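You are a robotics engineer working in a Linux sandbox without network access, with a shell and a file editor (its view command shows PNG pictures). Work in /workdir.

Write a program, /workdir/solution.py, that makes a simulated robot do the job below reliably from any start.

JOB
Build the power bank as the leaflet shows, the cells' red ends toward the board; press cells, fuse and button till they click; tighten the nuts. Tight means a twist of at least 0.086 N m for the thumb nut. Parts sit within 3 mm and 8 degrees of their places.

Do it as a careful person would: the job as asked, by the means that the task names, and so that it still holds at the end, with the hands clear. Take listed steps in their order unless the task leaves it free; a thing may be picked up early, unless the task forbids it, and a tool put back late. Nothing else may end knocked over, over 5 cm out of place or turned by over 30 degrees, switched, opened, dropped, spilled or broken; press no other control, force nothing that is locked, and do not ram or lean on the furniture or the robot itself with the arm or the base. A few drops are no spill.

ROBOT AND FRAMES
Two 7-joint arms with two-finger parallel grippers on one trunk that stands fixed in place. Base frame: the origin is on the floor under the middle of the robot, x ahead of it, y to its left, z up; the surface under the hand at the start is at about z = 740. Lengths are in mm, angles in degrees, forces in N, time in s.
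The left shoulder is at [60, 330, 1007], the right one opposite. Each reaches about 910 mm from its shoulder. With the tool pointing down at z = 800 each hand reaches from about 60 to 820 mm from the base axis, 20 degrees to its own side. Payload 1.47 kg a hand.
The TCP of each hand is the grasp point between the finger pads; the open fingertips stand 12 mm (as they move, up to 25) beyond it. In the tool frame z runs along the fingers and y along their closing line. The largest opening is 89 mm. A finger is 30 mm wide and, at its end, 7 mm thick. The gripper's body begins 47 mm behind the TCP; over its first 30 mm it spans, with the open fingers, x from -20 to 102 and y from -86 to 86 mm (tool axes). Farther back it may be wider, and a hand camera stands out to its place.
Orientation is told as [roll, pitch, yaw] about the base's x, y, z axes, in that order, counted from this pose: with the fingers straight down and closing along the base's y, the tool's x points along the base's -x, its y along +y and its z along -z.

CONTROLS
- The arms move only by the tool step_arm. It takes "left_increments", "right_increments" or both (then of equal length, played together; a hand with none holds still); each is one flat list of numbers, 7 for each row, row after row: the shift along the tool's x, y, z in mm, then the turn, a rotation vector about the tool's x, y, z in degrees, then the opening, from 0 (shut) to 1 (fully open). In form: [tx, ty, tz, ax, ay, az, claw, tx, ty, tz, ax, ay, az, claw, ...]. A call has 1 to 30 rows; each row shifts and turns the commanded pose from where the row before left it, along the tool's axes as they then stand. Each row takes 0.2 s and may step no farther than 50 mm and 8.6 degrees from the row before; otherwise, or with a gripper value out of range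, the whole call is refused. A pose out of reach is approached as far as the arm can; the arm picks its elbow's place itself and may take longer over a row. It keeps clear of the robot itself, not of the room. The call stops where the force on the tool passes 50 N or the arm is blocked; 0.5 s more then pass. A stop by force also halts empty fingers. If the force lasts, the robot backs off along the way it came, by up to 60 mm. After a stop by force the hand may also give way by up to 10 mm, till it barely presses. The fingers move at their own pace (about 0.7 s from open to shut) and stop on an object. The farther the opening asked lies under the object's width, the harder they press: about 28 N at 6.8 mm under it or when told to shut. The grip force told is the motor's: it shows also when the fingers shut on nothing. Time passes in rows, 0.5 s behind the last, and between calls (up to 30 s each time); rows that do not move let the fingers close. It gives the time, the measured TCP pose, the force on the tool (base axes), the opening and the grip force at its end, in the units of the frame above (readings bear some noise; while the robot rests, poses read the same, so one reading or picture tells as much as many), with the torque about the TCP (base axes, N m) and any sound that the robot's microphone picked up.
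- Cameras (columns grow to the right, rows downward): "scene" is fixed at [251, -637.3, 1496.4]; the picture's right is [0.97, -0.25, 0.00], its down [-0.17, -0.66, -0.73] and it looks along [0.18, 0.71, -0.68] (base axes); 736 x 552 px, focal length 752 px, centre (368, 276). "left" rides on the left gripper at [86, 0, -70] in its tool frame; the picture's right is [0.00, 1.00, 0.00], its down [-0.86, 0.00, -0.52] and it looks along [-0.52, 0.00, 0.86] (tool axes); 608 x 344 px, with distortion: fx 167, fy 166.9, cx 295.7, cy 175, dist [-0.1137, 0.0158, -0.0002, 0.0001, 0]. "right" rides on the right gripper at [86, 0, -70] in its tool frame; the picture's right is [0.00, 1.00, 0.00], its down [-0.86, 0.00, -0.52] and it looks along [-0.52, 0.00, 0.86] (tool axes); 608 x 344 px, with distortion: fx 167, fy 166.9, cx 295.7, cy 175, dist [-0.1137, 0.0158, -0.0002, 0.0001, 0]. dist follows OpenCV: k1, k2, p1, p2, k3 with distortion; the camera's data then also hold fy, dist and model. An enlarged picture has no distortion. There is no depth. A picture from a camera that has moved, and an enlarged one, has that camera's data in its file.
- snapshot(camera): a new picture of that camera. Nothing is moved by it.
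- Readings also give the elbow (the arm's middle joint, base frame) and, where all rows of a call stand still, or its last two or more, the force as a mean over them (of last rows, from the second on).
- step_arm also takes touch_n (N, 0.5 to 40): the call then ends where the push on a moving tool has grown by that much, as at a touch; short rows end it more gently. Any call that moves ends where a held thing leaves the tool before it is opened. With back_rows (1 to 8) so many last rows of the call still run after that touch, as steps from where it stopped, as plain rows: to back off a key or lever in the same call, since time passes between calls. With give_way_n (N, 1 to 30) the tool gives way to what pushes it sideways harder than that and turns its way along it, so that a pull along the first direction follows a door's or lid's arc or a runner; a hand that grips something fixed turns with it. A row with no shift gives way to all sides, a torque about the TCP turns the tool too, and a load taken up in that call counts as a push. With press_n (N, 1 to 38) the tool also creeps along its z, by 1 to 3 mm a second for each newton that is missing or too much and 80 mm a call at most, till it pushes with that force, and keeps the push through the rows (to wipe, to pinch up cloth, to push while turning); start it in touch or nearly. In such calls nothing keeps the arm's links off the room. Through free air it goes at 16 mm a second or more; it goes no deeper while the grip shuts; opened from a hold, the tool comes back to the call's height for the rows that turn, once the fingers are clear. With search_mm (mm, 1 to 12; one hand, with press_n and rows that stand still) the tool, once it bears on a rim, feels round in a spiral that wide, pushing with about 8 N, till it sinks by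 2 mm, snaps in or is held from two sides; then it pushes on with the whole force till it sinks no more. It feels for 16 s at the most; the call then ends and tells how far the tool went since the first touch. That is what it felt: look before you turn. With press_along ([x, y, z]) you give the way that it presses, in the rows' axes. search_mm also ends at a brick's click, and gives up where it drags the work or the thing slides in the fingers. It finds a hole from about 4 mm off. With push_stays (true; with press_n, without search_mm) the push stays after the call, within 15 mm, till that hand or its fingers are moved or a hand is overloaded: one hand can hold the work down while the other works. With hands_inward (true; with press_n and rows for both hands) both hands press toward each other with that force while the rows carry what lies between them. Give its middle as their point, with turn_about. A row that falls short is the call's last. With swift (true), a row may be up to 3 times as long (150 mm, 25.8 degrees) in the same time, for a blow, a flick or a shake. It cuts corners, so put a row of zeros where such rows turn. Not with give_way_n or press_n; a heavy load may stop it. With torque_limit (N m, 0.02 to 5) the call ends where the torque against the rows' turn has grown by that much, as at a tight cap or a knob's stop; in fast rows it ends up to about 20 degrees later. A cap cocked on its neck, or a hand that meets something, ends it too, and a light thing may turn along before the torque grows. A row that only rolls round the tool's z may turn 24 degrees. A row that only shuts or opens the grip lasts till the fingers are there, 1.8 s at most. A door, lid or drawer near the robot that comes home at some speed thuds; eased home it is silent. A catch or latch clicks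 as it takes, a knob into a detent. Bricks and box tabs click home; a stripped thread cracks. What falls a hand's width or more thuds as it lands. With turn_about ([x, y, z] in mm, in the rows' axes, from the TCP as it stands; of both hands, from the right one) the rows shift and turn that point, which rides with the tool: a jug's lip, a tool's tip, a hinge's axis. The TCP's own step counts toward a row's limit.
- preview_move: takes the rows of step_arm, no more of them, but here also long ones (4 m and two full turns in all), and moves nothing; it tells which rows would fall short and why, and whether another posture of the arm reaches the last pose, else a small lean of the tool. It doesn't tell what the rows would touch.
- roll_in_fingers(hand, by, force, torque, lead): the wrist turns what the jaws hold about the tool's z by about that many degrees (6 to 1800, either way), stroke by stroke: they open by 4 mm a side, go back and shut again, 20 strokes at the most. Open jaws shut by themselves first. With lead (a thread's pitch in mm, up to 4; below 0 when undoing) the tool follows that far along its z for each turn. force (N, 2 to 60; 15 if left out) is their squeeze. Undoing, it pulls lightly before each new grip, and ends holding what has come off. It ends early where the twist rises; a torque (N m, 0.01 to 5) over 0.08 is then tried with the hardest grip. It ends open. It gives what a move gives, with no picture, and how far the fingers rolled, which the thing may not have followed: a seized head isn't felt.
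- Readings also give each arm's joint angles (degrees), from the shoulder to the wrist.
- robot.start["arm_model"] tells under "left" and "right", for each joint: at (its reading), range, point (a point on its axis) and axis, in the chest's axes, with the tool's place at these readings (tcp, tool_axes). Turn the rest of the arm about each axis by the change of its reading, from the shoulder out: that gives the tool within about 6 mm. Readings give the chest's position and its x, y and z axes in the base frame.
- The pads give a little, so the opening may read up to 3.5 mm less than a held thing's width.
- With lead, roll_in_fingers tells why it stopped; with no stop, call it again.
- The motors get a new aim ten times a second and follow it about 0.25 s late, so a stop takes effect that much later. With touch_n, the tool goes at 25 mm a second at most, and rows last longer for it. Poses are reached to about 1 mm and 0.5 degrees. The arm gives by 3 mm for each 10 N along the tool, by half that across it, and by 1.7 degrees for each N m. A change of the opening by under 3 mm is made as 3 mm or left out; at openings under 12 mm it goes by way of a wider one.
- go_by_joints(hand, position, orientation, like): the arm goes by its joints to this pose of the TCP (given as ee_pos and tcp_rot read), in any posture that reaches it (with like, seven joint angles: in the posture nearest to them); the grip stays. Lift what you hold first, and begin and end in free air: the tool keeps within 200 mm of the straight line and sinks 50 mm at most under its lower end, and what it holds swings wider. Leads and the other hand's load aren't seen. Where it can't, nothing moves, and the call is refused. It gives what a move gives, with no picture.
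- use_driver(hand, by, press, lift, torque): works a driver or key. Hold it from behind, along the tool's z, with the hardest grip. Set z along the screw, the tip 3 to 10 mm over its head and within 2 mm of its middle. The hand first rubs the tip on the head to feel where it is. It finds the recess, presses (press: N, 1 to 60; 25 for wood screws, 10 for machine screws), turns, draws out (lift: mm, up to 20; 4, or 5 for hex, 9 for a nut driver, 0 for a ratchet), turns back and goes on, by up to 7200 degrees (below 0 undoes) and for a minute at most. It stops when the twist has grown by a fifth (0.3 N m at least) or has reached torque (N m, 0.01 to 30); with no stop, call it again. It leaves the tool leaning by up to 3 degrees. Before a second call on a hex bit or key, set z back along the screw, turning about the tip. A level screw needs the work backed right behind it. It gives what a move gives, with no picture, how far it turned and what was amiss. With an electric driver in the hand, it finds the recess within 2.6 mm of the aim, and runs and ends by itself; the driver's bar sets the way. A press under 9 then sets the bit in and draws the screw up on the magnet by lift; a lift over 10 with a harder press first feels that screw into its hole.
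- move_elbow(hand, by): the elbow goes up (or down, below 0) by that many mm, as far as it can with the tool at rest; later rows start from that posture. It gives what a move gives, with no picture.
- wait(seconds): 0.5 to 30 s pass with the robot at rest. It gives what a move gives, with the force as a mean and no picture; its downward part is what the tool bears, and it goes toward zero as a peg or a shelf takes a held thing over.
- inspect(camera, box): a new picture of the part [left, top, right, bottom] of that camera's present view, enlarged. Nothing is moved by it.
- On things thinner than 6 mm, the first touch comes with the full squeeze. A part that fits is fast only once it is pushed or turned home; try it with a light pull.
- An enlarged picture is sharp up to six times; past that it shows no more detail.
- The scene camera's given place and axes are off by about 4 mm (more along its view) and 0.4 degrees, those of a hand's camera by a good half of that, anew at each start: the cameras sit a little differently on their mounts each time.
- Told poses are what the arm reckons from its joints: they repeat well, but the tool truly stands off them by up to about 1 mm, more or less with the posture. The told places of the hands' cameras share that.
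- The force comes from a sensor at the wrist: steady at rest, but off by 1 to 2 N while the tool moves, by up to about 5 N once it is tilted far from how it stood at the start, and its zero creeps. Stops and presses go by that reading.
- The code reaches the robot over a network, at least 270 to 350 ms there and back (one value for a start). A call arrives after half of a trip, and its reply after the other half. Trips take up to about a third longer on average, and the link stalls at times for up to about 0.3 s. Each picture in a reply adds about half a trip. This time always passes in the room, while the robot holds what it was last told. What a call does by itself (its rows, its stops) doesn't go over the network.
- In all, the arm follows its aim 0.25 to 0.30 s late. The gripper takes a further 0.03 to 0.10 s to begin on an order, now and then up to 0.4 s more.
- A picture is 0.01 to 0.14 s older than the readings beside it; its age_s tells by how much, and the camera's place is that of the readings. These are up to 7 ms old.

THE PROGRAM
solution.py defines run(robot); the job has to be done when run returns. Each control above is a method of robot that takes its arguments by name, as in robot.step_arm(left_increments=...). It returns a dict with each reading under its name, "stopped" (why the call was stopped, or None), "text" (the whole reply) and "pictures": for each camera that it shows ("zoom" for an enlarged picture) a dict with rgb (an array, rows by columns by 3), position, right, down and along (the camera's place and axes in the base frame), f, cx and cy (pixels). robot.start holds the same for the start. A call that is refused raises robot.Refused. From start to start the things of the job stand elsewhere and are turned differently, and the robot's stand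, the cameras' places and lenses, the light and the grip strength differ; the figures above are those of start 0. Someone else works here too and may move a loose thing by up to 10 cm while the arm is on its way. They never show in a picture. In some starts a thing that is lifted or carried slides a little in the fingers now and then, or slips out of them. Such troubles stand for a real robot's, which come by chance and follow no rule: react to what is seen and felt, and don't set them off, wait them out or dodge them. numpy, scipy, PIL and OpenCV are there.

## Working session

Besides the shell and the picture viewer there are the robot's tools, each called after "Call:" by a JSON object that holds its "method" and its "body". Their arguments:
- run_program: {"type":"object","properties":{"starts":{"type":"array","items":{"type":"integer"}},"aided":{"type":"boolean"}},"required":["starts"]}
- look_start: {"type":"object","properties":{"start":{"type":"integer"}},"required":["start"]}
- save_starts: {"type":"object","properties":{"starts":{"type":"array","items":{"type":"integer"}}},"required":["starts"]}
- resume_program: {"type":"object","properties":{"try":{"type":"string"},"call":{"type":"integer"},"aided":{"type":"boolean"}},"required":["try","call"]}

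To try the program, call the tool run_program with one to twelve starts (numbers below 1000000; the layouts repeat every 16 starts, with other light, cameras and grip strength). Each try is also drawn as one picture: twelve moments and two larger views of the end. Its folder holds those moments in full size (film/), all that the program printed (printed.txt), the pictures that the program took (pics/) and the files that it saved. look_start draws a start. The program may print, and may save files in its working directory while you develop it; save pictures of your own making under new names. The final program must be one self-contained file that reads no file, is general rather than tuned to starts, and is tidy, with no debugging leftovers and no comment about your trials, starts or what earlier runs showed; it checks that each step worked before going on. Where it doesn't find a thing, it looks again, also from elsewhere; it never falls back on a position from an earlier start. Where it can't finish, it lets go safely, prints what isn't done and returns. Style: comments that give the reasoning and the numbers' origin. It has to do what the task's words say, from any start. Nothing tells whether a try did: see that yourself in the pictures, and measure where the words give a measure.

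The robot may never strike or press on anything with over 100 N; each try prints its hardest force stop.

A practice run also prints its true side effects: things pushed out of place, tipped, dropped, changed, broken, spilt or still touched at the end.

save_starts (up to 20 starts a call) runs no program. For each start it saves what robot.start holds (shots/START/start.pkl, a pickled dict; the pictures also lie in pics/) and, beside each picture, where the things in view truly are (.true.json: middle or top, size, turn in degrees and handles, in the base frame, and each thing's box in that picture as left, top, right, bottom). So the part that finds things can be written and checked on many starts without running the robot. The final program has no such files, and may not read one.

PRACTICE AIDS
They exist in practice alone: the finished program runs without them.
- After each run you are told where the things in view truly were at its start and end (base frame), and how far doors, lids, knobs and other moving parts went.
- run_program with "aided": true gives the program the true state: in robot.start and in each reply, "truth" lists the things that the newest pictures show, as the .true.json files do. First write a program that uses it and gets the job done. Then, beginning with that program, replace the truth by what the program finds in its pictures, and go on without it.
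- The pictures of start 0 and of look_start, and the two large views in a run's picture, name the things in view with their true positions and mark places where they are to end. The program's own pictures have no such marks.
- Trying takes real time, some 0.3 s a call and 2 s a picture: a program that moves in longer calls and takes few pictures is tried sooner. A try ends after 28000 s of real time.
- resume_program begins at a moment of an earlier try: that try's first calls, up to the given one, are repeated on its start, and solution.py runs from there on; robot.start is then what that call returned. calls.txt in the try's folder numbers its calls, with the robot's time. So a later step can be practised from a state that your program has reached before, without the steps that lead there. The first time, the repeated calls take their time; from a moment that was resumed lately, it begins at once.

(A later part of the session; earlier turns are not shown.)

```bash
cd /workdir; cat sol/03_vision.py
```

```text
# ---------------------------------------------------------------- pictures

def sample(image, uv):
    """The image's values at these pixel positions (columns, rows); zero outside of it."""
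    flat = np.ascontiguousarray(uv, np.float32).reshape(-1, 2)
    count = len(flat)
    grid = np.vstack([flat, np.zeros((-count % 1024 or 1024, 2), np.float32)]).reshape(-1, 1024, 2)
    values = cv2.remap(image, grid, None, cv2.INTER_LINEAR)
    return values.reshape(-1, *image.shape[2:])[:count].reshape(*uv.shape[:-1], *image.shape[2:])


def ramp(value, start, end):
    return np.clip((value - start) / (end - start), 0, 1)


def log_colours(rgb):
    """ln(red / green), ln(blue / green) and ln(green): shadow changes only the last."""
    logs = np.log(cv2.GaussianBlur(rgb.astype(np.float32), (0, 0), 0.8) + 3)
    return logs[..., 0] - logs[..., 1], logs[..., 2] - logs[..., 1], logs[..., 1]


def table_colour(views):
    """The commonest greenish colour; all others are counted from it, which undoes a camera's cast."""
    colours = np.vstack([np.dstack(log_colours(view.rgb)).reshape(-1, 3) for view in views])
    greenish = colours[(colours[:, 0] < -0.03) & (colours[:, 1] < -0.03)]
    if len(greenish) < 0.02 * len(colours):
        raise Stuck("the table is not in view")
    middle = np.median(greenish, 0)
    return np.median(colours[np.hypot(*(colours - middle)[:, :2].T) < 0.06], 0)


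def camera_pose(picture):
    u, _, vt = np.linalg.svd(np.array([picture[k] for k in ("right", "down", "along")], float).T)
    return pose(picture["position"], u @ vt)


class View:
    """An enlarged picture with its camera's corrected place, and the tool's pose beside it."""

    def __init__(self, picture, eye, tool, opening):
        self.rgb = picture["rgb"].astype(np.float32)
        self.f, self.centre = picture["f"], np.array([picture["cx"], picture["cy"]]) - 0.5
        self.told, self.eye, self.tool = camera_pose(picture), eye, tool
        self.size = np.array(self.rgb.shape[1::-1])
        self.hiders = [(fingers(opening), tool)]
        self._tints = {}

    @property
    def camera(self):
        return self.told @ self.eye.correction

    def project(self, points):
        q = carry(inverse(self.camera), points)
        return self.centre + self.f * q[..., :2] / np.maximum(q[..., 2:], 1)

    def inside(self, uv, margin=1):
        return ((uv >= margin) & (uv <= self.size - 1 - margin)).all(-1)

    def ray(self, uv):
        return self.camera[:3, :3] @ np.append((np.asarray(uv) - self.centre) / self.f, 1)

    def pixels_per_mm(self, point):
        return self.f / carry(inverse(self.camera), point)[2]

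    def slide(self, point, z):
        """The point at height z that lies on the same line of sight."""
        origin = self.camera[:3, 3]
        return origin + (point - origin) * (z - origin[2]) / (point[2] - origin[2])

    def hidden(self, points):
        mask = np.zeros(len(points), bool)
        for model, T in self.hiders:
            back = inverse(T)
            mask |= model.hides(carry(back, points), carry(back, self.camera[:3, 3]))
        return mask

    def behind(self, things):
        """The same view, for fitting something that these (model, pose) pairs may hide."""
        view = copy(self)
        view.hiders = self.hiders + list(things)
        return view

    def bare(self):
        """The same view, for something that may as well lie on top of the known things."""
        view = copy(self)
        view.hiders = self.hiders[:1]
        return view

    def tint(self, name):
        """How surely each pixel shows this material, from 0 to 1."""
        if not self._tints:
            u, v, light = (a - b for a, b in zip(log_colours(self.rgb), self.eye.table_colour))
            # Glare moves each colour along a line toward grey, so the classes are wedges that
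            # open away from grey, which lies at (0.14, 0.10) counted from the table's green.
            table = ramp(np.hypot(u, v), 0.105, 0.07)
            grey = ramp(np.hypot(u - 0.14, v - 0.11), 0.115, 0.08)
            tints = {
                "table": table,
                "wood": ramp(np.hypot(u - 0.33, (v + 0.2) * 0.8), 0.17, 0.12),
                "grey": grey,
                "black": grey * ramp(light, -0.15, -0.45),
                "green": ramp(u, -0.08, -0.14) * ramp(v, 0.03, -0.02),
                "blue": ramp(v, 0.33, 0.40) * ramp(u, 0.0, -0.15),
                "clear": ramp(v, 0.14, 0.19) * ramp(v, 0.42, 0.35) * ramp(u, 0.06, 0.0),
                "red": ramp(u, 0.4, 0.6) * ramp(v + 0.25 * (u - 0.6), -0.1, -0.02),
                "orange": ramp(u, 0.45, 0.53) * ramp(v + 0.9 * (u - 0.58), -0.06, -0.14),
                "brass": ramp(u, 0.56, 0.48) * ramp(v + 0.6 * u, -0.08, -0.17) * ramp(u, -0.05, 0.05),
            }
            self._tints.update({k: m.astype(np.float32) for k, m in tints.items()})
        return self._tints[name]


def silhouette(model, T, view):
    mask = np.zeros(view.rgb.shape[:2], np.uint8)
    for solid in model.solids:
        corners = view.project(carry(T, np.vstack([solid.corners(solid.bottom), solid.corners(solid.top)])))
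        cv2.fillConvexPoly(mask, cv2.convexHull(np.clip(np.round(corners), -5000, 5000).astype(np.int32)), 1)
    return mask > 0


class Plan:
    """Views laid flat on a level plane: rows run along x, columns along y."""

    def __init__(self, views, low, high, z, step, tint=""):
        self.low, self.step, self.z, self.views = np.array(low[:2], float), step, z, views
        xs, ys = (np.arange(a, b, step) for a, b in zip(low[:2], high[:2]))
        points = np.stack(np.broadcast_arrays(xs[:, None], ys[None, :], z), -1)
        self.pixels = [v.project(points) for v in views]
        self.seen = [v.inside(uv) & ~self.covered(v, uv, tint) for v, uv in zip(views, self.pixels)]
        # Each place is taken from the view that looks at it most nearly from above.
        distances = [np.where(seen, np.linalg.norm(points[..., :2] - v.camera[:2, 3], axis=-1), np.inf)
                     for v, seen in zip(views, self.seen)]
        self.source, self.known = np.argmin(distances, 0), np.any(self.seen, 0)
        self._layers = {}

    @staticmethod
    def covered(view, uv, tint):
        """Where the view shows its own fingers, or a known thing of the colour that is looked for."""
        known = view.hiders[:1] + [(model, T) for model, T in view.hiders if tint in model.colours]
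        return sample(np.any([silhouette(model, T, view) for model, T in known], 0).astype(np.uint8), uv) > 0

    def each(self, name):
        return np.array([sample(v.tint(name), uv) * seen for v, uv, seen in zip(self.views, self.pixels, self.seen)])

    def layer(self, name):
        if name not in self._layers:
            self._layers[name] = np.take_along_axis(self.each(name), self.source[None], 0)[0]
        return self._layers[name]

    def place(self, row, column):
        return np.array([*(self.low + self.step * np.array([row, column])), self.z])

    def read(self, image, points):
        return sample(image, ((points[..., :2] - self.low) / self.step)[..., ::-1])

    def stencil(self, patch, yaw, reach):
        """Weights that average over a Patch turned by yaw."""
        offsets = np.arange(-reach, reach + 1) * self.step
        x, y = np.meshgrid(offsets, offsets, indexing="ij")
        c, s = np.cos(np.radians(yaw)), np.sin(np.radians(yaw))
        along, across = c * x + s * y, c * y - s * x
        outside = np.maximum(np.abs(along) - patch.length / 2, np.abs(across) - patch.width / 2)
        if patch.round:
            outside = np.hypot(along, across) - patch.length / 2
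        weights = ramp(outside, self.step / 2, -self.step / 2)
        if patch.border:
            weights = ramp(outside, patch.border + 3, patch.border + 2) * ramp(outside, patch.border - 1, patch.border)
        return (weights / weights.sum()).astype(np.float32)

    def match(self, pattern, least, apart):
        """Places where the pattern (a list of Patches) scores at least so much: (score, point, yaw), best first."""
        size = max(np.hypot(p.length / 2, p.width / 2) + p.border + 4 for p in pattern)
        yaws = [0] if all(p.round for p in pattern) else np.arange(0, 180, 15 if size < 20 else 6 if size < 60 else 3)
        best, best_yaw = np.zeros(self.source.shape, np.float32), np.zeros(self.source.shape)
        for yaw in yaws:
            score = sum(p.weight * cv2.filter2D(self.layer(p.tint), -1, self.stencil(p, yaw, int(size / self.step)),
                                                borderType=cv2.BORDER_CONSTANT) for p in pattern)
            best_yaw[score > best] = yaw
            best = np.maximum(best, score)
        found = []
        while best.max() >= least and len(found) < 12:
            row, column = np.unravel_index(best.argmax(), best.shape)
            found.append((float(best[row, column]), self.place(row, column), best_yaw[row, column]))
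            cv2.circle(best, (int(column), int(row)), int(apart / self.step), 0, -1)
        return found


@dataclass
class Patch:
    """A rectangle or disc of one material in a pattern; with a border, the band that far outside of it."""
    tint: str
    weight: float
    length: float
    width: float
    border: float = 0.0
    round: bool = False


def blot(tint, ground, length, width, round):
    """A pattern that is of this material within and of any other around, best of the ground's."""
    return [Patch(name, sign * weight, length, width, border=border, round=round)
            for name, weight in ((tint, 1), (ground, -0.3)) for sign, border in ((1, 0), (-1, 3))]


# ---------------------------------------------------------------- fitting models to pictures

class Outline:
    """The edge points of a model that one view shows, with the edges' normals in the picture."""

    def __init__(self, model, T, view):
        eye = carry(inverse(T), view.camera[:3, 3])
        sight = unit(eye - model.points)
        facing_a, facing_b = (model.face_a * sight).sum(1), (model.face_b * sight).sum(1)
        rim = (facing_a > 0) != (facing_b > 0)
        # An edge behind a face that is seen edge-on all but merges with the edge in front of it.
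        crease = (facing_a > 0.12) & (facing_b > 0.12) & ~model.smooth & (model.radii == 0)
        sideways = np.cross(model.tangents, sight)
        world = carry(T, model.points)
        index = np.flatnonzero((rim | crease) & (np.linalg.norm(sideways, axis=1) > 0.3)
                               & view.inside(view.project(world), 4))
        self.index = index = index[~model.hides(model.points[index], eye) & ~view.hidden(world[index])]
        corner, sideways = (model.face_a + model.face_b)[index], unit(sideways[index])
        outward = sideways * np.where((sideways * corner).sum(1, keepdims=True) < 0, -1, 1)
        # A rounded edge shows its outline where the line of sight grazes it.
        self.view, self.points = view, model.points[index] + model.radii[index, None] * (outward - corner)
        self.uv = view.project(carry(T, self.points))
        self.along = unit(view.project(carry(T, self.points + 0.1 * model.tangents[index])) - self.uv)
        normal, away = self.along[:, ::-1] * [1, -1], view.project(carry(T, self.points + 0.1 * outward)) - self.uv
        self.normal = normal * np.where((normal * away).sum(1, keepdims=True) < 0, -1, 1)
        self.tints = np.where(rim[index], model.tints[index], -1)
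        self.sides = np.where(rim[index], np.hstack([outward, -outward]).argmax(1), -1)  # which way the outline faces
        self.scale = view.pixels_per_mm(world[index].mean(0) if len(index) else T[:3, 3])

    def scores(self, poses, width):
        """How much contrast, and how much of the model's own colour, the edges have at each pose."""
        few = np.random.default_rng(0).permutation(len(self.points))[:300]
        normal, tints = self.normal[few], self.tints[few]
        uv = self.view.project(self.points[few] @ poses[:, :3, :3].transpose(0, 2, 1) + poses[:, None, :3, 3])
        reach = max(1.0, width * self.scale)
        inner, outer = uv - reach * normal, uv + reach * normal
        soft = cv2.GaussianBlur(self.view.rgb, (0, 0), reach / 2)
        a, b = sample(soft, inner), sample(soft, outer)
        contrast = np.linalg.norm(a - b, axis=-1) / (np.linalg.norm(a + b, axis=-1) / 2 + 25)
        total = (contrast / (contrast + 0.12) * self.view.inside(uv, reach + 1)).sum(1)
        for tint in set(tints) - {-1}:
            layer, own = cv2.GaussianBlur(self.view.tint(TINTS[tint]), (0, 0), reach / 2), tints == tint
            total += (sample(layer, inner[:, own]) - sample(layer, outer[:, own])).sum(1)
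        return total / len(few)

    def gaps(self, window):
        """For each point, how far along its normal the picture's edge lies (pixels), and how clear that edge is."""
        reach = max(1.5, window * self.scale)
        steps = np.arange(-np.ceil(reach) - 2, np.ceil(reach) + 2.1, 0.5)
        line = self.uv[:, None] + steps[:, None] * self.normal[:, None]
        profile = sum(sample(self.view.rgb, line + side * self.along[:, None]) for side in (-1.5, -0.5, 0.5, 1.5)) / 4
        slope = np.linalg.norm(profile[:, 4:] - profile[:, :-4], axis=-1)
        slope /= np.linalg.norm(profile, axis=-1).mean(1, keepdims=True) + 25
        steps, left, middle, right = steps[3:-3], slope[:, :-2], slope[:, 1:-1], slope[:, 2:]
        clear = middle ** 2 / (middle ** 2 + 0.05 ** 2) * ((middle >= left) & (middle > right))
        rows, best = np.arange(len(slope)), (clear * np.exp(-0.5 * (steps / reach) ** 2)).argmax(1)
        left, middle, right = left[rows, best], middle[rows, best], right[rows, best]
        between = np.clip(0.25 * (left - right) / np.minimum(left - 2 * middle + right, -1e-9), -0.25, 0.25)
        return steps[best] + between, clear[rows, best]

    def weighed_gaps(self, window):
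        """Gaps with weights that leave out far ones (Tukey's), per square pixel."""
        gap, clear = self.gaps(window)
        fade = np.maximum(0, 1 - (gap / max(1.2, window * self.scale)) ** 2) ** 2
        # An edge is found to about 0.3 pixels, but neighbouring points err alike: hence a whole pixel.
        return gap, clear * fade

    def across(self, T):
        return (self.view.project(carry(T, self.points)) * self.normal).sum(1)


@dataclass
class Fit:
    pose: np.ndarray
    match: float        # the share of the visible edges that lie on edges of the picture, in the worst view
    spread: np.ndarray  # the uncertainty that is left in each of the six coordinates


def search(model, guesses, views, width):
    """The best of these poses, which must all show about the same edges as the first; and its score."""
    guesses = np.array(guesses)
    outlines = [o for o in (Outline(model, guesses[0], v) for v in views) if len(o.points) >= 8]
    if not outlines:
        return guesses[0], 0.0
    scores = np.mean([o.scores(guesses, width) for o in outlines], 0)
    return guesses[scores.argmax()], scores.max()


def around(T, reach, steps, axes=np.eye(3)):
    """Poses on a grid round T, T itself first: reach and steps are given for each of the six coordinates."""
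    ranges = [np.arange(-int(r / s), int(r / s) + 1) * s if r else [0.0] for r, s in zip(reach, steps)]
    grid = np.stack(np.meshgrid(*ranges), -1).reshape(-1, 6)
    grid = grid[np.argsort(np.abs(grid).sum(1))]
    poses = np.tile(T, (len(grid), 1, 1))
    poses[:, :3, 3] += grid[:, :3] @ axes.T
    poses[:, :3, :3] = Rotation.from_rotvec(grid[:, 3:] @ axes.T, degrees=True).as_matrix() @ T[:3, :3]
    return poses


def refine(model, start, views, doubt, expected=None, axes=np.eye(3), windows=(1.2, 1.0, 0.7, 0.5, 0.4, 0.4)):
    """Gauss-Newton fit of the edges, held to the expected pose within doubt (three shifts, three turns)."""
    T, expected = start, start if expected is None else expected
    prior = np.diag(1 / np.square(np.array(doubt, float)))
    for window in windows:
        off = np.concatenate([axes.T @ (T[:3, 3] - expected[:3, 3]),
                              axes.T @ rotation_vector(T[:3, :3] @ expected[:3, :3].T)])
        normal, target, matches = prior.copy(), -prior @ off, []
        for view in views:
            outline = Outline(model, T, view)
            if len(outline.points) < 8:
                continue
            gap, weight = outline.weighed_gaps(window)
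            base = outline.across(T)
            slopes = np.column_stack([(outline.across(nudged(T, 0.01 * e, axes)) - base) / 0.01 for e in np.eye(6)])
            normal += slopes.T @ (slopes * weight[:, None])
            target += slopes.T @ (gap * weight)
            matches.append(weight.mean())
        T = nudged(T, np.linalg.solve(normal, target), axes)
    return Fit(T, min(matches, default=0.0), np.sqrt(np.diag(np.linalg.inv(normal))))


def calibrate(eye, views, case):
    """Correct a camera's place on its mount from views of the case at several yaws; gives the case's pose."""
    # The task tells how far a mount is off. The case lies level, and its height was felt.
    prior = np.diag(1 / np.square([3, 3, 3, 0.4, 0.4, 0.4, 5, 5, 0.05, 0.05, 0.05, 3]))
    start, off = case, np.zeros(12)

    def set_to(values):
        eye.correction = pose(values[:3], turn(*values[3:6]))
        return nudged(start, values[6:])

    # Each view is first fitted alone, since the views disagree by twice the camera's error.
    alone = [find_case(case, view, 7).pose for view in views]
    marks = [Outline(CASE, T, view) for T, view in zip(alone, views)]
    for window in (None, None, 0.8, 0.5, 0.4, 0.4):
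        normal, target = prior.copy(), -prior @ off
        for view, mark in zip(views, marks):
            T = set_to(off)
            outline = Outline(CASE, T, view) if window else mark
            base = outline.across(T)
            gap, weight = outline.weighed_gaps(window) if window else ((mark.uv * mark.normal).sum(1) - base, 1.0)
            slopes = np.column_stack([(outline.across(set_to(off + 0.01 * e)) - base) / 0.01 for e in np.eye(12)])
            weight = weight * np.full(len(gap), 0.05)  # the told poses, not the edges, set the accuracy here
            normal += slopes.T @ (slopes * weight[:, None])
            target += slopes.T @ (gap * weight)
        off += np.linalg.solve(normal, target)
    return set_to(off)


def find_case(expected, view, reach=2.5):
    """The case's pose in this view, within reach of where it is expected."""
    axes, T = expected[:3, :3], expected
    if reach > 3:
        T, _ = search(CASE, around(T, (reach, reach, 3, 0, 0, 2), (1.5, 1.5, 3, 1, 1, 1), axes), [view], 1.2)
    T, _ = search(CASE, around(T, (2.5, 2.5, 1, 0, 0, 0.5), (0.6, 0.6, 1, 1, 1, 0.5), axes), [view], 0.6)
    return refine(CASE, T, [view], (3, 3, 1, 0.03, 0.03, 2), expected, axes, (1.0, 0.7, 0.5, 0.4))
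```

```bash
cd /workdir; cat sol/04_arm.py
```

```text
# ---------------------------------------------------------------- arms and their cameras

OPEN = 88.7
WRIST = 247            # from the TCP back to the wrist, by the arm's model
NEAREST, FARTHEST = 275, 704  # the wrist's range from the shoulder, a little within what the arm can do
SHY = 215              # how far it stays from the other arm's pedestal
CARRY_Z = TABLE_Z + 60  # nothing of the kit stands higher than 53 mm


def between(start, goal, step):
    """Poses along the straight way, at most this far and 8 degrees apart."""
    way = np.concatenate([goal[:3, 3] - start[:3, 3], rotation_vector(goal[:3, :3] @ start[:3, :3].T)])
    count = int(np.ceil(max(np.linalg.norm(way[:3]) / step, np.linalg.norm(way[3:]) / 8, 1e-6)))
    return [nudged(start, way * (i + 1) / count) for i in range(count)]


def backed(T, distance):
    """The tool drawn back along its fingers."""
    return T @ at(z=-distance)


def raised(T, distance):
    return at(z=distance) @ T


class Eye:
    """A hand's camera."""

    def __init__(self, arm):
        self.arm, self.lens = arm, arm.robot.start["pictures"][arm.hand]
        self.mount = inverse(arm.tool) @ camera_pose(self.lens)
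        self.correction, self.table_colour = np.eye(4), None

    def look(self, points):
        """An enlarged view that holds these points."""
        arm, lens = self.arm, self.lens
        q = carry(inverse(arm.tool @ self.mount), points)
        flat = q[:, :2] / np.maximum(q[:, 2:], 20)
        square = np.minimum((flat ** 2).sum(1, keepdims=True), 4)
        uv = [lens["cx"], lens["cy"]] + lens["f"] * flat * (1 + lens["dist"][0] * square + lens["dist"][1] * square ** 2)
        size = np.array(lens["rgb"].shape[1::-1], float)
        low, high = np.clip(uv.min(0), 0, size), np.clip(uv.max(0), 0, size)
        half = size * np.clip(((high - low) / size).max(), 1 / 6, 1) / 2  # sharp up to six times
        middle = np.clip((low + high) / 2, half, size - half)
        box = [float(v) for v in (*(middle - half), *(middle + half))]
        picture = arm.robot.inspect(camera=arm.hand, box=box)["pictures"]["zoom"]
        return View(picture, self, camera_pose(picture) @ inverse(self.mount), arm.opening)


@dataclass
class Held:
    model: Model
    pose: np.ndarray  # in the tool's frame


class Arm:
    """One arm. Each has its own idea of the case's and the table's place, as its told poses are off by a millimetre."""

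    def __init__(self, robot, hand):
        self.robot, self.hand, self.side = robot, hand, 1 if hand == "left" else -1
        self.shoulder = np.array([60.0, 330.0 * self.side, 1007.0])
        self.clicked = False  # stays set till the next part is put in
        self.read(robot.start)
        self.aim, self.asked = self.tool, OPEN  # the commanded pose and opening
        self.eye, self.held, self.case = Eye(self), None, None
        self.table_z, self.parked = TABLE_Z, False

    def read(self, reply):
        axes = Rotation.from_euler("xyz", reply[self.hand + "_tcp_rot"], degrees=True).as_matrix() @ DOWN
        self.tool = pose(reply[self.hand + "_ee_pos"], axes)
        self.opening, self.joints = reply[self.hand + "_gripper_width"], reply[self.hand + "_joint angles"]
        self.clicked |= any(sound in reply["text"].partition("heard")[2] for sound in ("snap", "click"))

    def wrist(self, T):
        return T[:3, 3] - WRIST * T[:3, 2] - self.shoulder

    def roll(self, T):
        """The last joint's angle at this pose, with the elbow straight up."""
        return wrap(self.side * (tool_yaw(T) - bearing(self.wrist(T))) - 180)

    def shortfall(self, T):
        """The level shift that would bring the wrist within its range."""
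        wrist = self.wrist(T)
        flat, farthest = wrist[:2], np.sqrt(max(FARTHEST ** 2 - wrist[2] ** 2, 0))
        allowed = unit(flat) * np.clip(np.linalg.norm(flat), NEAREST, farthest)
        beside = allowed + [0, 2 * self.shoulder[1]]
        return np.append(allowed + unit(beside) * max(0.0, SHY - np.linalg.norm(beside)) - flat, 0).round(1)

    def strain(self, T):
        """How awkward the pose is: about 0 to 1, or infinite where the arm should not go."""
        roll = abs(self.roll(T))
        # Near the last joint's limit of 175 degrees the elbow swings far out to spare it.
        if roll > 150 or self.shortfall(T).any() or T[1, 3] * self.side < -330:
            return np.inf
        return (roll / 200) ** 2 + ((np.linalg.norm(self.wrist(T)) - 480) / 400) ** 2

    def follow(self, path, **options):
        """Moves through these poses. Tells whether a touch (touch_n) ended the move."""
        self.parked = False
        for first in range(0, len(path), 30):
            poses, rows = [self.aim] + path[first:first + 30], []
            for step in (inverse(a) @ b for a, b in zip(poses, poses[1:])):
                rows += [float(v) for v in (*step[:3, 3], *rotation_vector(step[:3, :3]), self.asked / OPEN)]
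            reply = self.robot.step_arm(**{self.hand + "_increments": rows}, **options)
            self.read(reply)
            why, self.aim = reply["stopped"], self.tool
            if why and "as much as was asked" in why:
                return True
            if self.held and self.opening < 1:
                raise Dropped(carry(self.tool, self.held.pose[:3, 3]))
            if why and "search_mm" not in options:
                raise Setback(f"the {self.hand} arm stopped: {why}")
            miss = self.tool[:3, 3] - poses[-1][:3, 3]
            if "press_n" not in options and np.linalg.norm(miss) > 12:
                raise Setback(f"the {self.hand} arm fell short")
            if "press_n" not in options and np.linalg.norm(miss) < 2.5:
                # The reading has its jitter and the commanded pose its drift: the truth lies between.
                self.aim = nudged(poses[-1], np.append(miss, rotation_vector(self.tool[:3, :3] @ poses[-1][:3, :3].T)) / 2)
        return False

    def move(self, goal, step=40):
        self.follow(between(self.aim, goal, step))

    def feel(self, goal, near):
        """Goes toward goal along the fingers, slowly over the last `near` mm; gives how much of the way was left."""
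        # The arm runs on for a third of a second after a touch, and each millimetre adds 3 N.
        turn_in = backed(goal, near)
        path = between(self.aim, turn_in, 5) if self.left(goal) > near + 0.5 else [backed(goal, self.left(goal) - 0.5)]
        touched = self.follow(path + between(path[-1], goal, 1.2), touch_n=3)
        return self.left(goal) if touched else 0.0

    def left(self, goal):
        return float((goal[:3, 3] - self.tool[:3, 3]) @ goal[:3, 2])

    def press(self, force, path=None, **options):
        """Pushes along the fingers. The loaded arm bends away from its shoulder, so the push is aimed a little back."""
        way = self.aim[:3, 2] - 0.12 * unit(self.wrist(self.aim) * [1, 1, 0]) * (path is None)
        self.follow(path or [self.aim] * 2, press_n=force, press_along=(self.aim[:3, :3].T @ unit(way)).tolist(), **options)

    def grip(self, opening):
        self.asked = min(opening, OPEN)
        if opening:
            self.held = None
        self.follow([self.aim])

    def lowest(self, T):
        """The height of the fingertips, or of what they hold, with the tool at T."""
        points = [(x, 0, fingertip(0)) for x in (-15, 15)]
        if self.held:
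            points += list(carry(self.held.pose, self.held.model.corners))
        return carry(T, points)[:, 2].min()

    def above(self, T, z=CARRY_Z):
        return raised(T, max(0.0, z - self.lowest(T)))

    def rise(self):
        if self.lowest(self.aim) < CARRY_Z - 5:
            self.move(self.above(self.aim), 25)

    def glide(self, goal):
        """Goes to goal in an arc, turning the way that the last joint has room for, and comes to rest."""
        start = self.aim
        swing = wrap(tool_yaw(goal) - tool_yaw(start))
        room = bearing(self.wrist(goal)) - bearing(self.wrist(start)) + self.side * (self.roll(goal) - self.joints[6])
        swing += 360 * round((room - swing) / 360)
        lean = rotation_vector(start[:3, :3].T @ turn(z=-swing) @ goal[:3, :3])
        shift = goal[:3, 3] - start[:3, 3]
        count = np.ceil(max(np.linalg.norm(shift * [1, 1, 2]) / 40, (abs(swing) + np.linalg.norm(lean)) / 8, 1))
        keep_out = min(300, *(np.hypot(*self.wrist(T)[:2]) for T in (start, goal)))
        path = []
        for t in np.arange(1, count + 1) / count:
            high = t * t if shift[2] < 0 else t * (2 - t)  # stay high for as long as possible
            T = pose(start[:3, 3] + shift * [t, t, high], turn(z=swing * t) @ start[:3, :3] @ turn(*lean * t))
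            wrist = self.wrist(T)[:2]
            T[:2, 3] += unit(wrist) * max(0.0, keep_out - np.linalg.norm(wrist))
            path += between(path[-1] if path else start, T, 48)
        self.follow(path + [goal])

    def untwist(self):
        """While the upper arm stands upright, the first and third joints are in line and drift against each other,
        which costs reach. In that same posture they can be set back without the hand straying far."""
        self.glide(tool_at(460, self.shoulder[1], 980, 180))
        with suppress(self.robot.Refused):
            self.read(self.robot.go_by_joints(hand=self.hand, position=self.aim[:3, 3].tolist(),
                                              orientation=[0, 0, 180], like=[0, 0, 0, 115, 0, 65, 0]))
            self.aim = self.tool

    def travel(self, goal, opening=None):
        """Goes to goal over everything on the bench."""
        self.rise()
        self.asked = self.asked if opening is None else min(opening, OPEN)
        if abs(self.joints[2]) > 55 and span(goal[:3, 3], self.aim[:3, 3]) > 30:
            self.untwist()
        self.glide(goal)

    def park(self):
        """Beside the robot and high up, out of the other arm's way."""
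        if not self.parked:
            self.travel(tool_at(300, 500 * self.side, 1000, 180 + 35 * self.side))
            self.parked = True
```

```bash
cd /workdir; cat sol/05_kit.py
```

```text
# ---------------------------------------------------------------- the kit and the leaflet

@dataclass
class Rest:
    """A way in which a part can lie: the axis that is up, the one along its length, and its size from above."""
    up: np.ndarray
    along: np.ndarray
    length: float
    width: float
    round: bool = False
    ground: str = "table"  # what it most likely lies on

    def axes(self, yaw):
        return turn(z=yaw) @ frame(self.along, self.up).T


@dataclass
class Grip:
    """A way to hold a part: to seat it, to turn it upright by way of the other hand, or just to shift it."""
    use: str
    up: np.ndarray      # the part's axis that points at the hand
    across: np.ndarray  # the one along which the fingers close
    width: float
    middles: tuple      # where the fingers' middle may lie along across x up, the best first
    tips: tuple         # where their tips may lie along up, the best first
    then: "Grip" = None  # how the other hand takes over a part that is turned
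    aside: float = 0.0  # where the middle of the width lies along across

    def holds(self):
        """The tool's poses in the part's frame, each with a cost."""
        side = np.cross(self.across, self.up)
        for middle in self.middles:
            for rank, tip in enumerate(self.tips):
                place = middle * side + (tip + fingertip(self.width)) * self.up + self.aside * self.across
                for x in (side, -side):
                    if self.then is None or x @ self.then.up < 0:  # the other hand comes from the side without a camera
                        yield pose(place, frame(x, -self.up)), (abs(middle) - abs(self.middles[0])) / 20 + rank * 0.3


@dataclass(eq=False)
class Kind:
    name: str
    model: Model
    tint: str
    rests: list
    grips: list
    turns: int          # how many turns about z leave it the same
    slack: float        # a part that stops higher than this over its seat has missed its guides
    forces: tuple = ()  # pushes to try, one after the other, till it clicks
    axis: np.ndarray = None  # if it is round about one
    stand: float = 0.0       # how high over the table its stand holds it upright

    def shown(self, T):
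        """The model of what can be seen of it when it is left to itself at T."""
        return SLOTTED_PLATE if self.model is PLATE and T[2, 2] > 0.9 else self.model

    def symmetries(self):
        return [at(yaw=360 * i / self.turns) for i in range(self.turns)]

    def upright(self, T):
        """A lying round part looks the same however it is rolled: the roll that its rests and grips reckon with."""
        if self.axis is None or abs(T[2, :3] @ self.axis) > 0.7:
            return T
        along = T[:3, :3] @ self.axis
        return pose(T[:3, 3], frame(along, UP - along[2] * along) @ frame(self.axis, X if self.axis[2] else UP).T)

    def level(self, T):
        """The nearest pose in which it lies flat."""
        T = self.upright(T)
        up = T[:3, np.abs(T[2, :3]).argmax()]
        return pose(T[:3, 3], swivel(up * np.sign(up[2]), UP) @ T[:3, :3])

    def foot(self, T):
        return carry(T, self.model.corners)[:, 2].min()


def swivel(a, b):
    """The least rotation that takes direction a to b."""
    normal = np.cross(a, b)
    return turn(*unit(normal) * np.degrees(np.arctan2(np.linalg.norm(normal), a @ b)))


def both_ways(*distances):
    return (0, *distances, *(-d for d in distances))


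def skew_grip(model, up, across, tip):
    """A grip, good enough for shifting, over the part's whole extent in any direction."""
    extent = model.corners @ across
    return Grip("shift", up, across, np.ptp(extent), both_ways(6, 11), (tip,), aside=(extent.min() + extent.max()) / 2)


def plate_kind(tip):
    seat = Grip("seat", UP, Y, 3.1, (0,), (tip,))
    return Kind("contact plate", PLATE, "green", [Rest(UP, X, 49, 5, ground="wood"), Rest(Y, X, 49, 24)],
                [seat, Grip("turn", Y, X, 49, (-11,), (-0.8,), seat), Grip("shift", Y, X, 49, both_ways(10, 20), (-0.8,)),
                 Grip("shift", Y, UP, 24, both_ways(10, 20, 30), (-0.8,))], 2, 3.0, stand=3.0)


# A finger is 30 mm wide. To be turned, a part is held so that it sticks out beside the fingers
# by 5 to 9 mm, and the other hand takes it 1.5 mm less deep than that. A round part that has
# fallen upside down is turned twice: first onto its side, then upright.
PLATES = plate_kind(5.5)
END_PLATE = plate_kind(8.5)  # the fingers don't fit between the case's corner posts, so they stay over its rim
CELLS = Kind("cell", CELL, "blue", [Rest(UP, X, 60, 18)],
             [Grip("seat", UP, Y, CELL_D, both_ways(6, 12), (-2.8, -1.4)),
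              Grip("shift", UP, Y, CELL_D, (18, -18, 26, -26), (-2.8, -1.4)),
              Grip("shift", UP, X, 64.8, both_ways(10), (-3, 0))], 1, 4.0, (14, 22, 30, 36), X)
CLAMPS = Kind("cell clamp", CLAMP, "grey", [Rest(UP, X, 49, 14)],
              [Grip("seat", UP, Y, 14, both_ways(5), (-2.2,)),
               Grip("shift", UP, Y, 14, both_ways(12, 20, 28), (-2.2, 0)),
               Grip("shift", UP, X, 49, both_ways(8, 15), (-2.2, 0))], 2, 2.5)
BOARDS = Kind("circuit board", BOARD, "green", [Rest(UP, X, 46, 46)],
              [Grip("seat", UP, X, 16, (4,), (5.5,))], 1, 2.0)  # by the switch, clear of the fuse's holder
FUSE_SEAT = Grip("seat", UP, X, 19, (11,), (0.5,))  # the fingers stand aside, clear of the case's wall
FUSES = Kind("fuse", FUSE, "orange", [Rest(Y, X, 19, 11)],
             [FUSE_SEAT, Grip("turn", Y, X, 19, (-16,), (-1.8,), FUSE_SEAT),
              Grip("shift", Y, X, 19, both_ways(7, 14), (-1.8, 0)),
              *(skew_grip(FUSE, Y, turn(y=angle) @ X, -1.8) for angle in range(30, 180, 30))], 2, 8.0, (14, 22, 30, 36))
CAP_SEAT = Grip("seat", UP, Y, 13, (0,), (1,))
CAPS = Kind("button cap", CAP, "red", [Rest(X, UP, 16, 13), Rest(UP, X, 13, 13, True)],
            [CAP_SEAT, Grip("shift", UP, Y, 13, both_ways(6, 11), (1,)),
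             Grip("turn", X, Y, 13, (15.5,), (-4, -2), CAP_SEAT), Grip("shift", X, Y, 13, both_ways(8, 15), (-4, -2)),
             Grip("shift", X, UP, 16, both_ways(8, 14), (-4, 1)),
             Grip("turn", -UP, Y, 13, (13.5,), (-4, 0), Grip("shift", X, UP, 16, (0,), (2.8,))),
             Grip("shift", -UP, Y, 13, both_ways(6), (-4, 1))], 24, 2.8, (10, 16, 24), UP)
COVERS = Kind("cover", COVER, "clear", [Rest(UP, X, 224, 56)],
              [Grip("seat", UP, Y, 56, both_ways(15, 30), (-1.5,))], 1, 2.5, stand=14.0)
NUTS = Kind("thumb nut", NUT, "brass", [Rest(UP, X, 16, 16, True), Rest(X, UP, 11, 16)],
            [Grip("seat", UP, Y, 15.8, (0,), (-2.5, 0)), Grip("shift", UP, Y, 15.8, (6, -6, 11, -11), (-2.5, 2)),
             Grip("turn", X, Y, 15.8, (14.8,), (-4.5, -2), Grip("shift", UP, Y, 15.8, (0,), (1.6,))),
             Grip("shift", X, Y, 15.8, both_ways(8, 14), (-4.5, -2)), Grip("shift", X, UP, 11, both_ways(8, 14), (-4.5, 0)),
             Grip("turn", -UP, Y, 15.8, (13.5,), (-4,), Grip("shift", X, UP, 11, (0,), (2.8,))),
             Grip("shift", -UP, Y, 15.8, both_ways(6), (-4, -1))], 24, 5.2, axis=UP)  # its thread starts 4 mm over its seat

BOARD_SEAT = at(0, BOARD_Y, BOARD_Z + 1, -90)
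# The fuse's holder lies outside of the pegs that bear the board. So under a push the board tips about the line
# along two pegs' shoulders (this frame's y axis), till a corner meets the floor at about 10 degrees.
BOARD_HINGE, BOARD_TIP = at(11.6, -76.2, BOARD_Z, -25.9), 10
COVER_TOP = RIM + 5
STUD = Model([rod(0, 0, 4, (COVER_TOP - 3, STUD_TOP), "brass", rounding=(0, 1))], 0.5)


@dataclass(eq=False)
class Step:
    kind: Kind
    seat: np.ndarray        # the part's pose in the case
    lowest_tip: float = 0.0  # where the fingers must let it drop, how far down they may go
    widest: float = np.inf   # how far from the case's middle line the fingers may stand without meeting its wall
    inset: float = 0.0       # how far toward the case's -x the shut fingers push on it, to clear the wall


# The leaflet's order. It leaves free whether the fuse or the cap comes first.
STEPS = [*(Step(PLATES, at(0, y, FLOOR + 12)) for y in PLATE_Y[:2]),
         Step(END_PLATE, at(0, PLATE_Y[2], FLOOR + 12), RIM + 0.3),
         *(Step(CELLS, at(x, y, FLOOR + CELL_D / 2, -90), RIM + 0.5) for y in BAY_Y for x in BAY_X),
         *(Step(CLAMPS, at(0, y, CELL_TOP + 3.7)) for y in BAY_Y),
         Step(BOARDS, BOARD_SEAT),
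         Step(FUSES, BOARD_SEAT @ at(0.95, 17.1, 8.8 + 5.2), widest=12, inset=3),
         Step(CAPS, BOARD_SEAT @ at(0, 0, 13 + 8)),
         Step(COVERS, at(0, 0, RIM + 2.5, -90)),
         *(Step(NUTS, at(x, y, COVER_TOP + 5.5)) for x, y in STUDS)]


# ---------------------------------------------------------------- finding and measuring parts

def sightings(kind, views, low, high, table_z, step, least):
    """Places that look like such a part from above, best first: (score, pose, rest)."""
    found = []
    for rest in kind.rests:
        heights = kind.model.corners @ rest.up
        plan = Plan(views, low, high, table_z + 0.75 * np.ptp(heights), step, kind.tint)
        pattern = blot(kind.tint, rest.ground, rest.length, rest.width, rest.round)
        for score, point, yaw in plan.match(pattern, least, max(12, rest.length / 2)):
            found.append((score, pose((*point[:2], table_z - heights.min()), rest.axes(yaw)), rest))
    return sorted(found, key=lambda f: -f[0])


def on_sight_line(T, view, rises):
    return [pose(view.slide(T[:3, 3], T[2, 3] + rise), T[:3, :3]) for rise in rises]


def recognise(kind, T, rest, views):
    """Fits a sighting in the first of the views, trying each way round and each height that it might lie at."""
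    model, options, views = kind.shown(T), [], [view.bare() for view in views]
    spin = 0 if rest.round else 12 if rest.length < 100 else 3
    along = frame(T[:3, :3] @ rest.along, UP)
    for yaw in [0] if rest.round else range(0, 360, 90 if rest.length == rest.width else 180):
        guess = pose(T[:3, 3], turn(z=yaw) @ T[:3, :3])
        for reach, step, width, some in ((6, 1.5, 1.5, views[:1]), (3, 1, 1.0, views[:1]), (2, 0.7, 0.8, views)):
            guess, _ = search(model, around(guess, (reach + rest.length / 25, reach, 0, 0, 0, spin * reach / 6),
                                            (step, step, 1, 1, 1, max(spin, 1) * step / 6), along), some, width)
            rises = np.arange(0, 52, 1.5) + T[2, 3] - guess[2, 3]
            guess, score = search(model, on_sight_line(guess, views[0], rises), views, width)
        options.append((score, guess))
    return max(options, key=lambda o: o[0])[1]


def measure(kind, T, views, table_z):
    """Fits a part that lies near T, flat or leaning on something, in views from several places."""
    model = kind.shown(T)
    tilts = [0 if abs(T[2, i]) > 0.7 or (kind.axis is not None and kind.axis[i]) else 27 for i in range(3)]
    leaning, _ = search(model, around(T, (0, 0, 0, *tilts), (1, 1, 1, 4.5, 4.5, 4.5), T[:3, :3]), views, 1.2)
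    leaning, _ = search(model, around(leaning, (2, 2, 3, *np.sign(tilts) * 3), (1, 1, 1, 3, 3, 3), T[:3, :3]), views, 0.8)
    leaning = refine(model, leaning, views, (2, 2, 2, 4, 4, 4))
    flat = refine(model, kind.level(T), views, (2, 2, 2, 0.1, 0.1, 4))
    fits = [(leaning.match - 0.08, leaning), (flat.match, flat)]
    # Most likely it lies on the table, whose height was felt, or on its stand.
    sink = kind.foot(flat.pose) - table_z - (kind.stand if T[2, 2] > 0.9 else 0)
    if abs(sink) < 10:
        lying, = on_sight_line(flat.pose, views[0], [-sink])
        lying, _ = search(model, around(lying, (1.5, 1.5, 0, 0, 0, 0), (0.5,) * 6), views, 0.6)
        lying = refine(model, lying, views, (2, 2, 0.25, 0.1, 0.1, 4))
        fits.append((lying.match + 0.1, lying))
    fit = max(fits, key=lambda f: f[0])[1]
    way_round = {CAPS: hole_down, NUTS: collar_down, COVERS: hole_ahead}.get(kind)
    fit.pose = kind.upright(way_round(fit.pose, views) if way_round else fit.pose)
    return fit


def parts_near(kind, point, views, table_z):
    """Fits of what looks like such a part in any of the views, the likeliest and nearest first."""
    reach, step = (130, 2) if kind is COVERS else (85, 1)
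    found = [(score - span(T[:3, 3], point) / 100, T, rest, view) for view in views
             for score, T, rest in sightings(kind, [view], point[:2] - reach, point[:2] + reach, table_z, step, 0.35)[:6]]
    found.sort(key=lambda f: -f[0])
    for _ in range(4):
        same = [span(f[1][:3, 3], found[0][1][:3, 3]) < 10 for f in found]
        rivals = {id(rest): (T, rest, view) for (_, T, rest, view), near in zip(found[::-1], same[::-1]) if near}
        found = [f for f, near in zip(found, same) if not near]
        fits = [measure(kind, recognise(kind, T, rest, sorted(views, key=lambda v: v is not view)), views, table_z)
                for T, rest, view in rivals.values()]
        if fits:
            yield max(fits, key=lambda fit: fit.match)


def near_seat(kind, seat, views, table_z):
    """The fit of a part that may stand in this seat, though not yet home."""
    half = kind.slack / 2
    T, _ = search(kind.shown(seat), around(raised(seat, half), (2, 2, half + 1, 0, 0, 0), (0.7,) * 6), views, 0.8)
    return measure(kind, T, views, table_z)


def hole_down(T, views):
    """The cap's pose with its hole at -z. Only that dark spot tells its ends apart."""
    facing = [T[:3, 2] @ unit(view.camera[:3, 3] - T[:3, 3]) for view in views]
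    best = np.abs(facing).argmax()
    end, view = np.sign(facing[best]), views[best]
    if abs(facing[best]) < 0.25:
        return T
    spot, face = (np.median(sample(view.rgb[..., 0], view.project(carry(T, rod(0, 0, d, (0, 0)).corners(8 * end)))))
                  for d in (2, 8))
    note("cap end", facing, spot, face)  # dev
    return T if (spot < 0.8 * face) == (end < 0) else T @ pose(axes=turn(x=180))


def collar_down(T, views):
    """A standing nut's pose with its collar at -z. If the collar's edge shows on the upper face, it is upside down."""
    if abs(T[2, 2]) < 0.7:
        return T
    upright, over = sorted((T, T @ pose(axes=turn(x=180))), key=lambda P: -P[2, 2])
    seen, rise = max((refine(COLLAR, raised(over, rise), [view], (0.5, 0.5, 0.3, 0.1, 0.1, 0.1)).match, rise)
                     for view in views for rise in (0, 0.9, 1.8))  # the body stands lower by the collar's height
    note("collar", seen, rise)  # dev
    return raised(over, rise) if seen > 0.3 else upright


def hole_ahead(T, views):
    """The cover's pose with the button's hole at +x: there its tint is missing in every view."""
    def tinted(P):
        ring = carry(P, rod(-BOARD_Y, 0, 8, (0, 0)).corners(0))
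        return max(sample(view.tint("clear"), view.project(ring)).mean() for view in views)
    return min((T, T @ at(yaw=180)), key=tinted)


def spill(kind, T, views, tint):
    """How much of this colour lies just outside of the part's outline, on each of its sides."""
    outlines = [Outline(kind.shown(T), T, view) for view in views]
    sides = np.concatenate([o.sides for o in outlines])
    outside = np.concatenate([sample(o.view.tint(tint), o.uv + 2 * o.scale * o.normal) for o in outlines])
    return [outside[sides == side].mean() for side in range(6) if (sides == side).sum() >= 5] or [1.0]


def over_case(case, point, margin=0):
    return bool((np.abs(carry(inverse(case), point)[:2]) < np.add((28, 112), margin)).all())


def genuine(kind, fit, views, table_z, built):
    """Whether a fit is the loose part itself, and not a piece of something else of its colour."""
    T = fit.pose
    if fit.match < 0.35 or colour_share(kind, T, views) < 0.4:
        return False
    if any(model.contains(carry(inverse(P) @ T, kind.model.points * 0.7)).mean() > 0.12 for model, P in built):
        return False
    if over_case(built[0][1], T[:3, 3], 10):  # all else that is there is known, but may share the part's colour
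        return fit.match > 0.45 and kind.foot(T) > table_z + JIG_TOP - 2
    if max(spill(kind, T, views, kind.tint)) > 0.5:
        return False
    if kind is CLAMPS:  # the bars of the cover's stand look alike through the cover
        return min(spill(kind, T, views, "clear")) < 0.5 or kind.foot(T) > table_z + COVERS.stand
    if kind.model is PLATE and fit.match < 0.65:  # a piece of the circuit board looks like a plate
        board = next(parts_near(BOARDS, T[:3, 3], views, table_z), None)
        return board is None or board.match < 0.35 or span(board.pose[:3, 3], T[:3, 3]) > 30
    return True


def colour_share(kind, T, views):
    """How much of the part's outline is filled with its colour, in the view with the least glare."""
    masks = [silhouette(kind.model, T, view) for view in views]
    return max(float(view.tint(kind.tint)[mask].sum()) / max(mask.sum(), 1) for view, mask in zip(views, masks))
```

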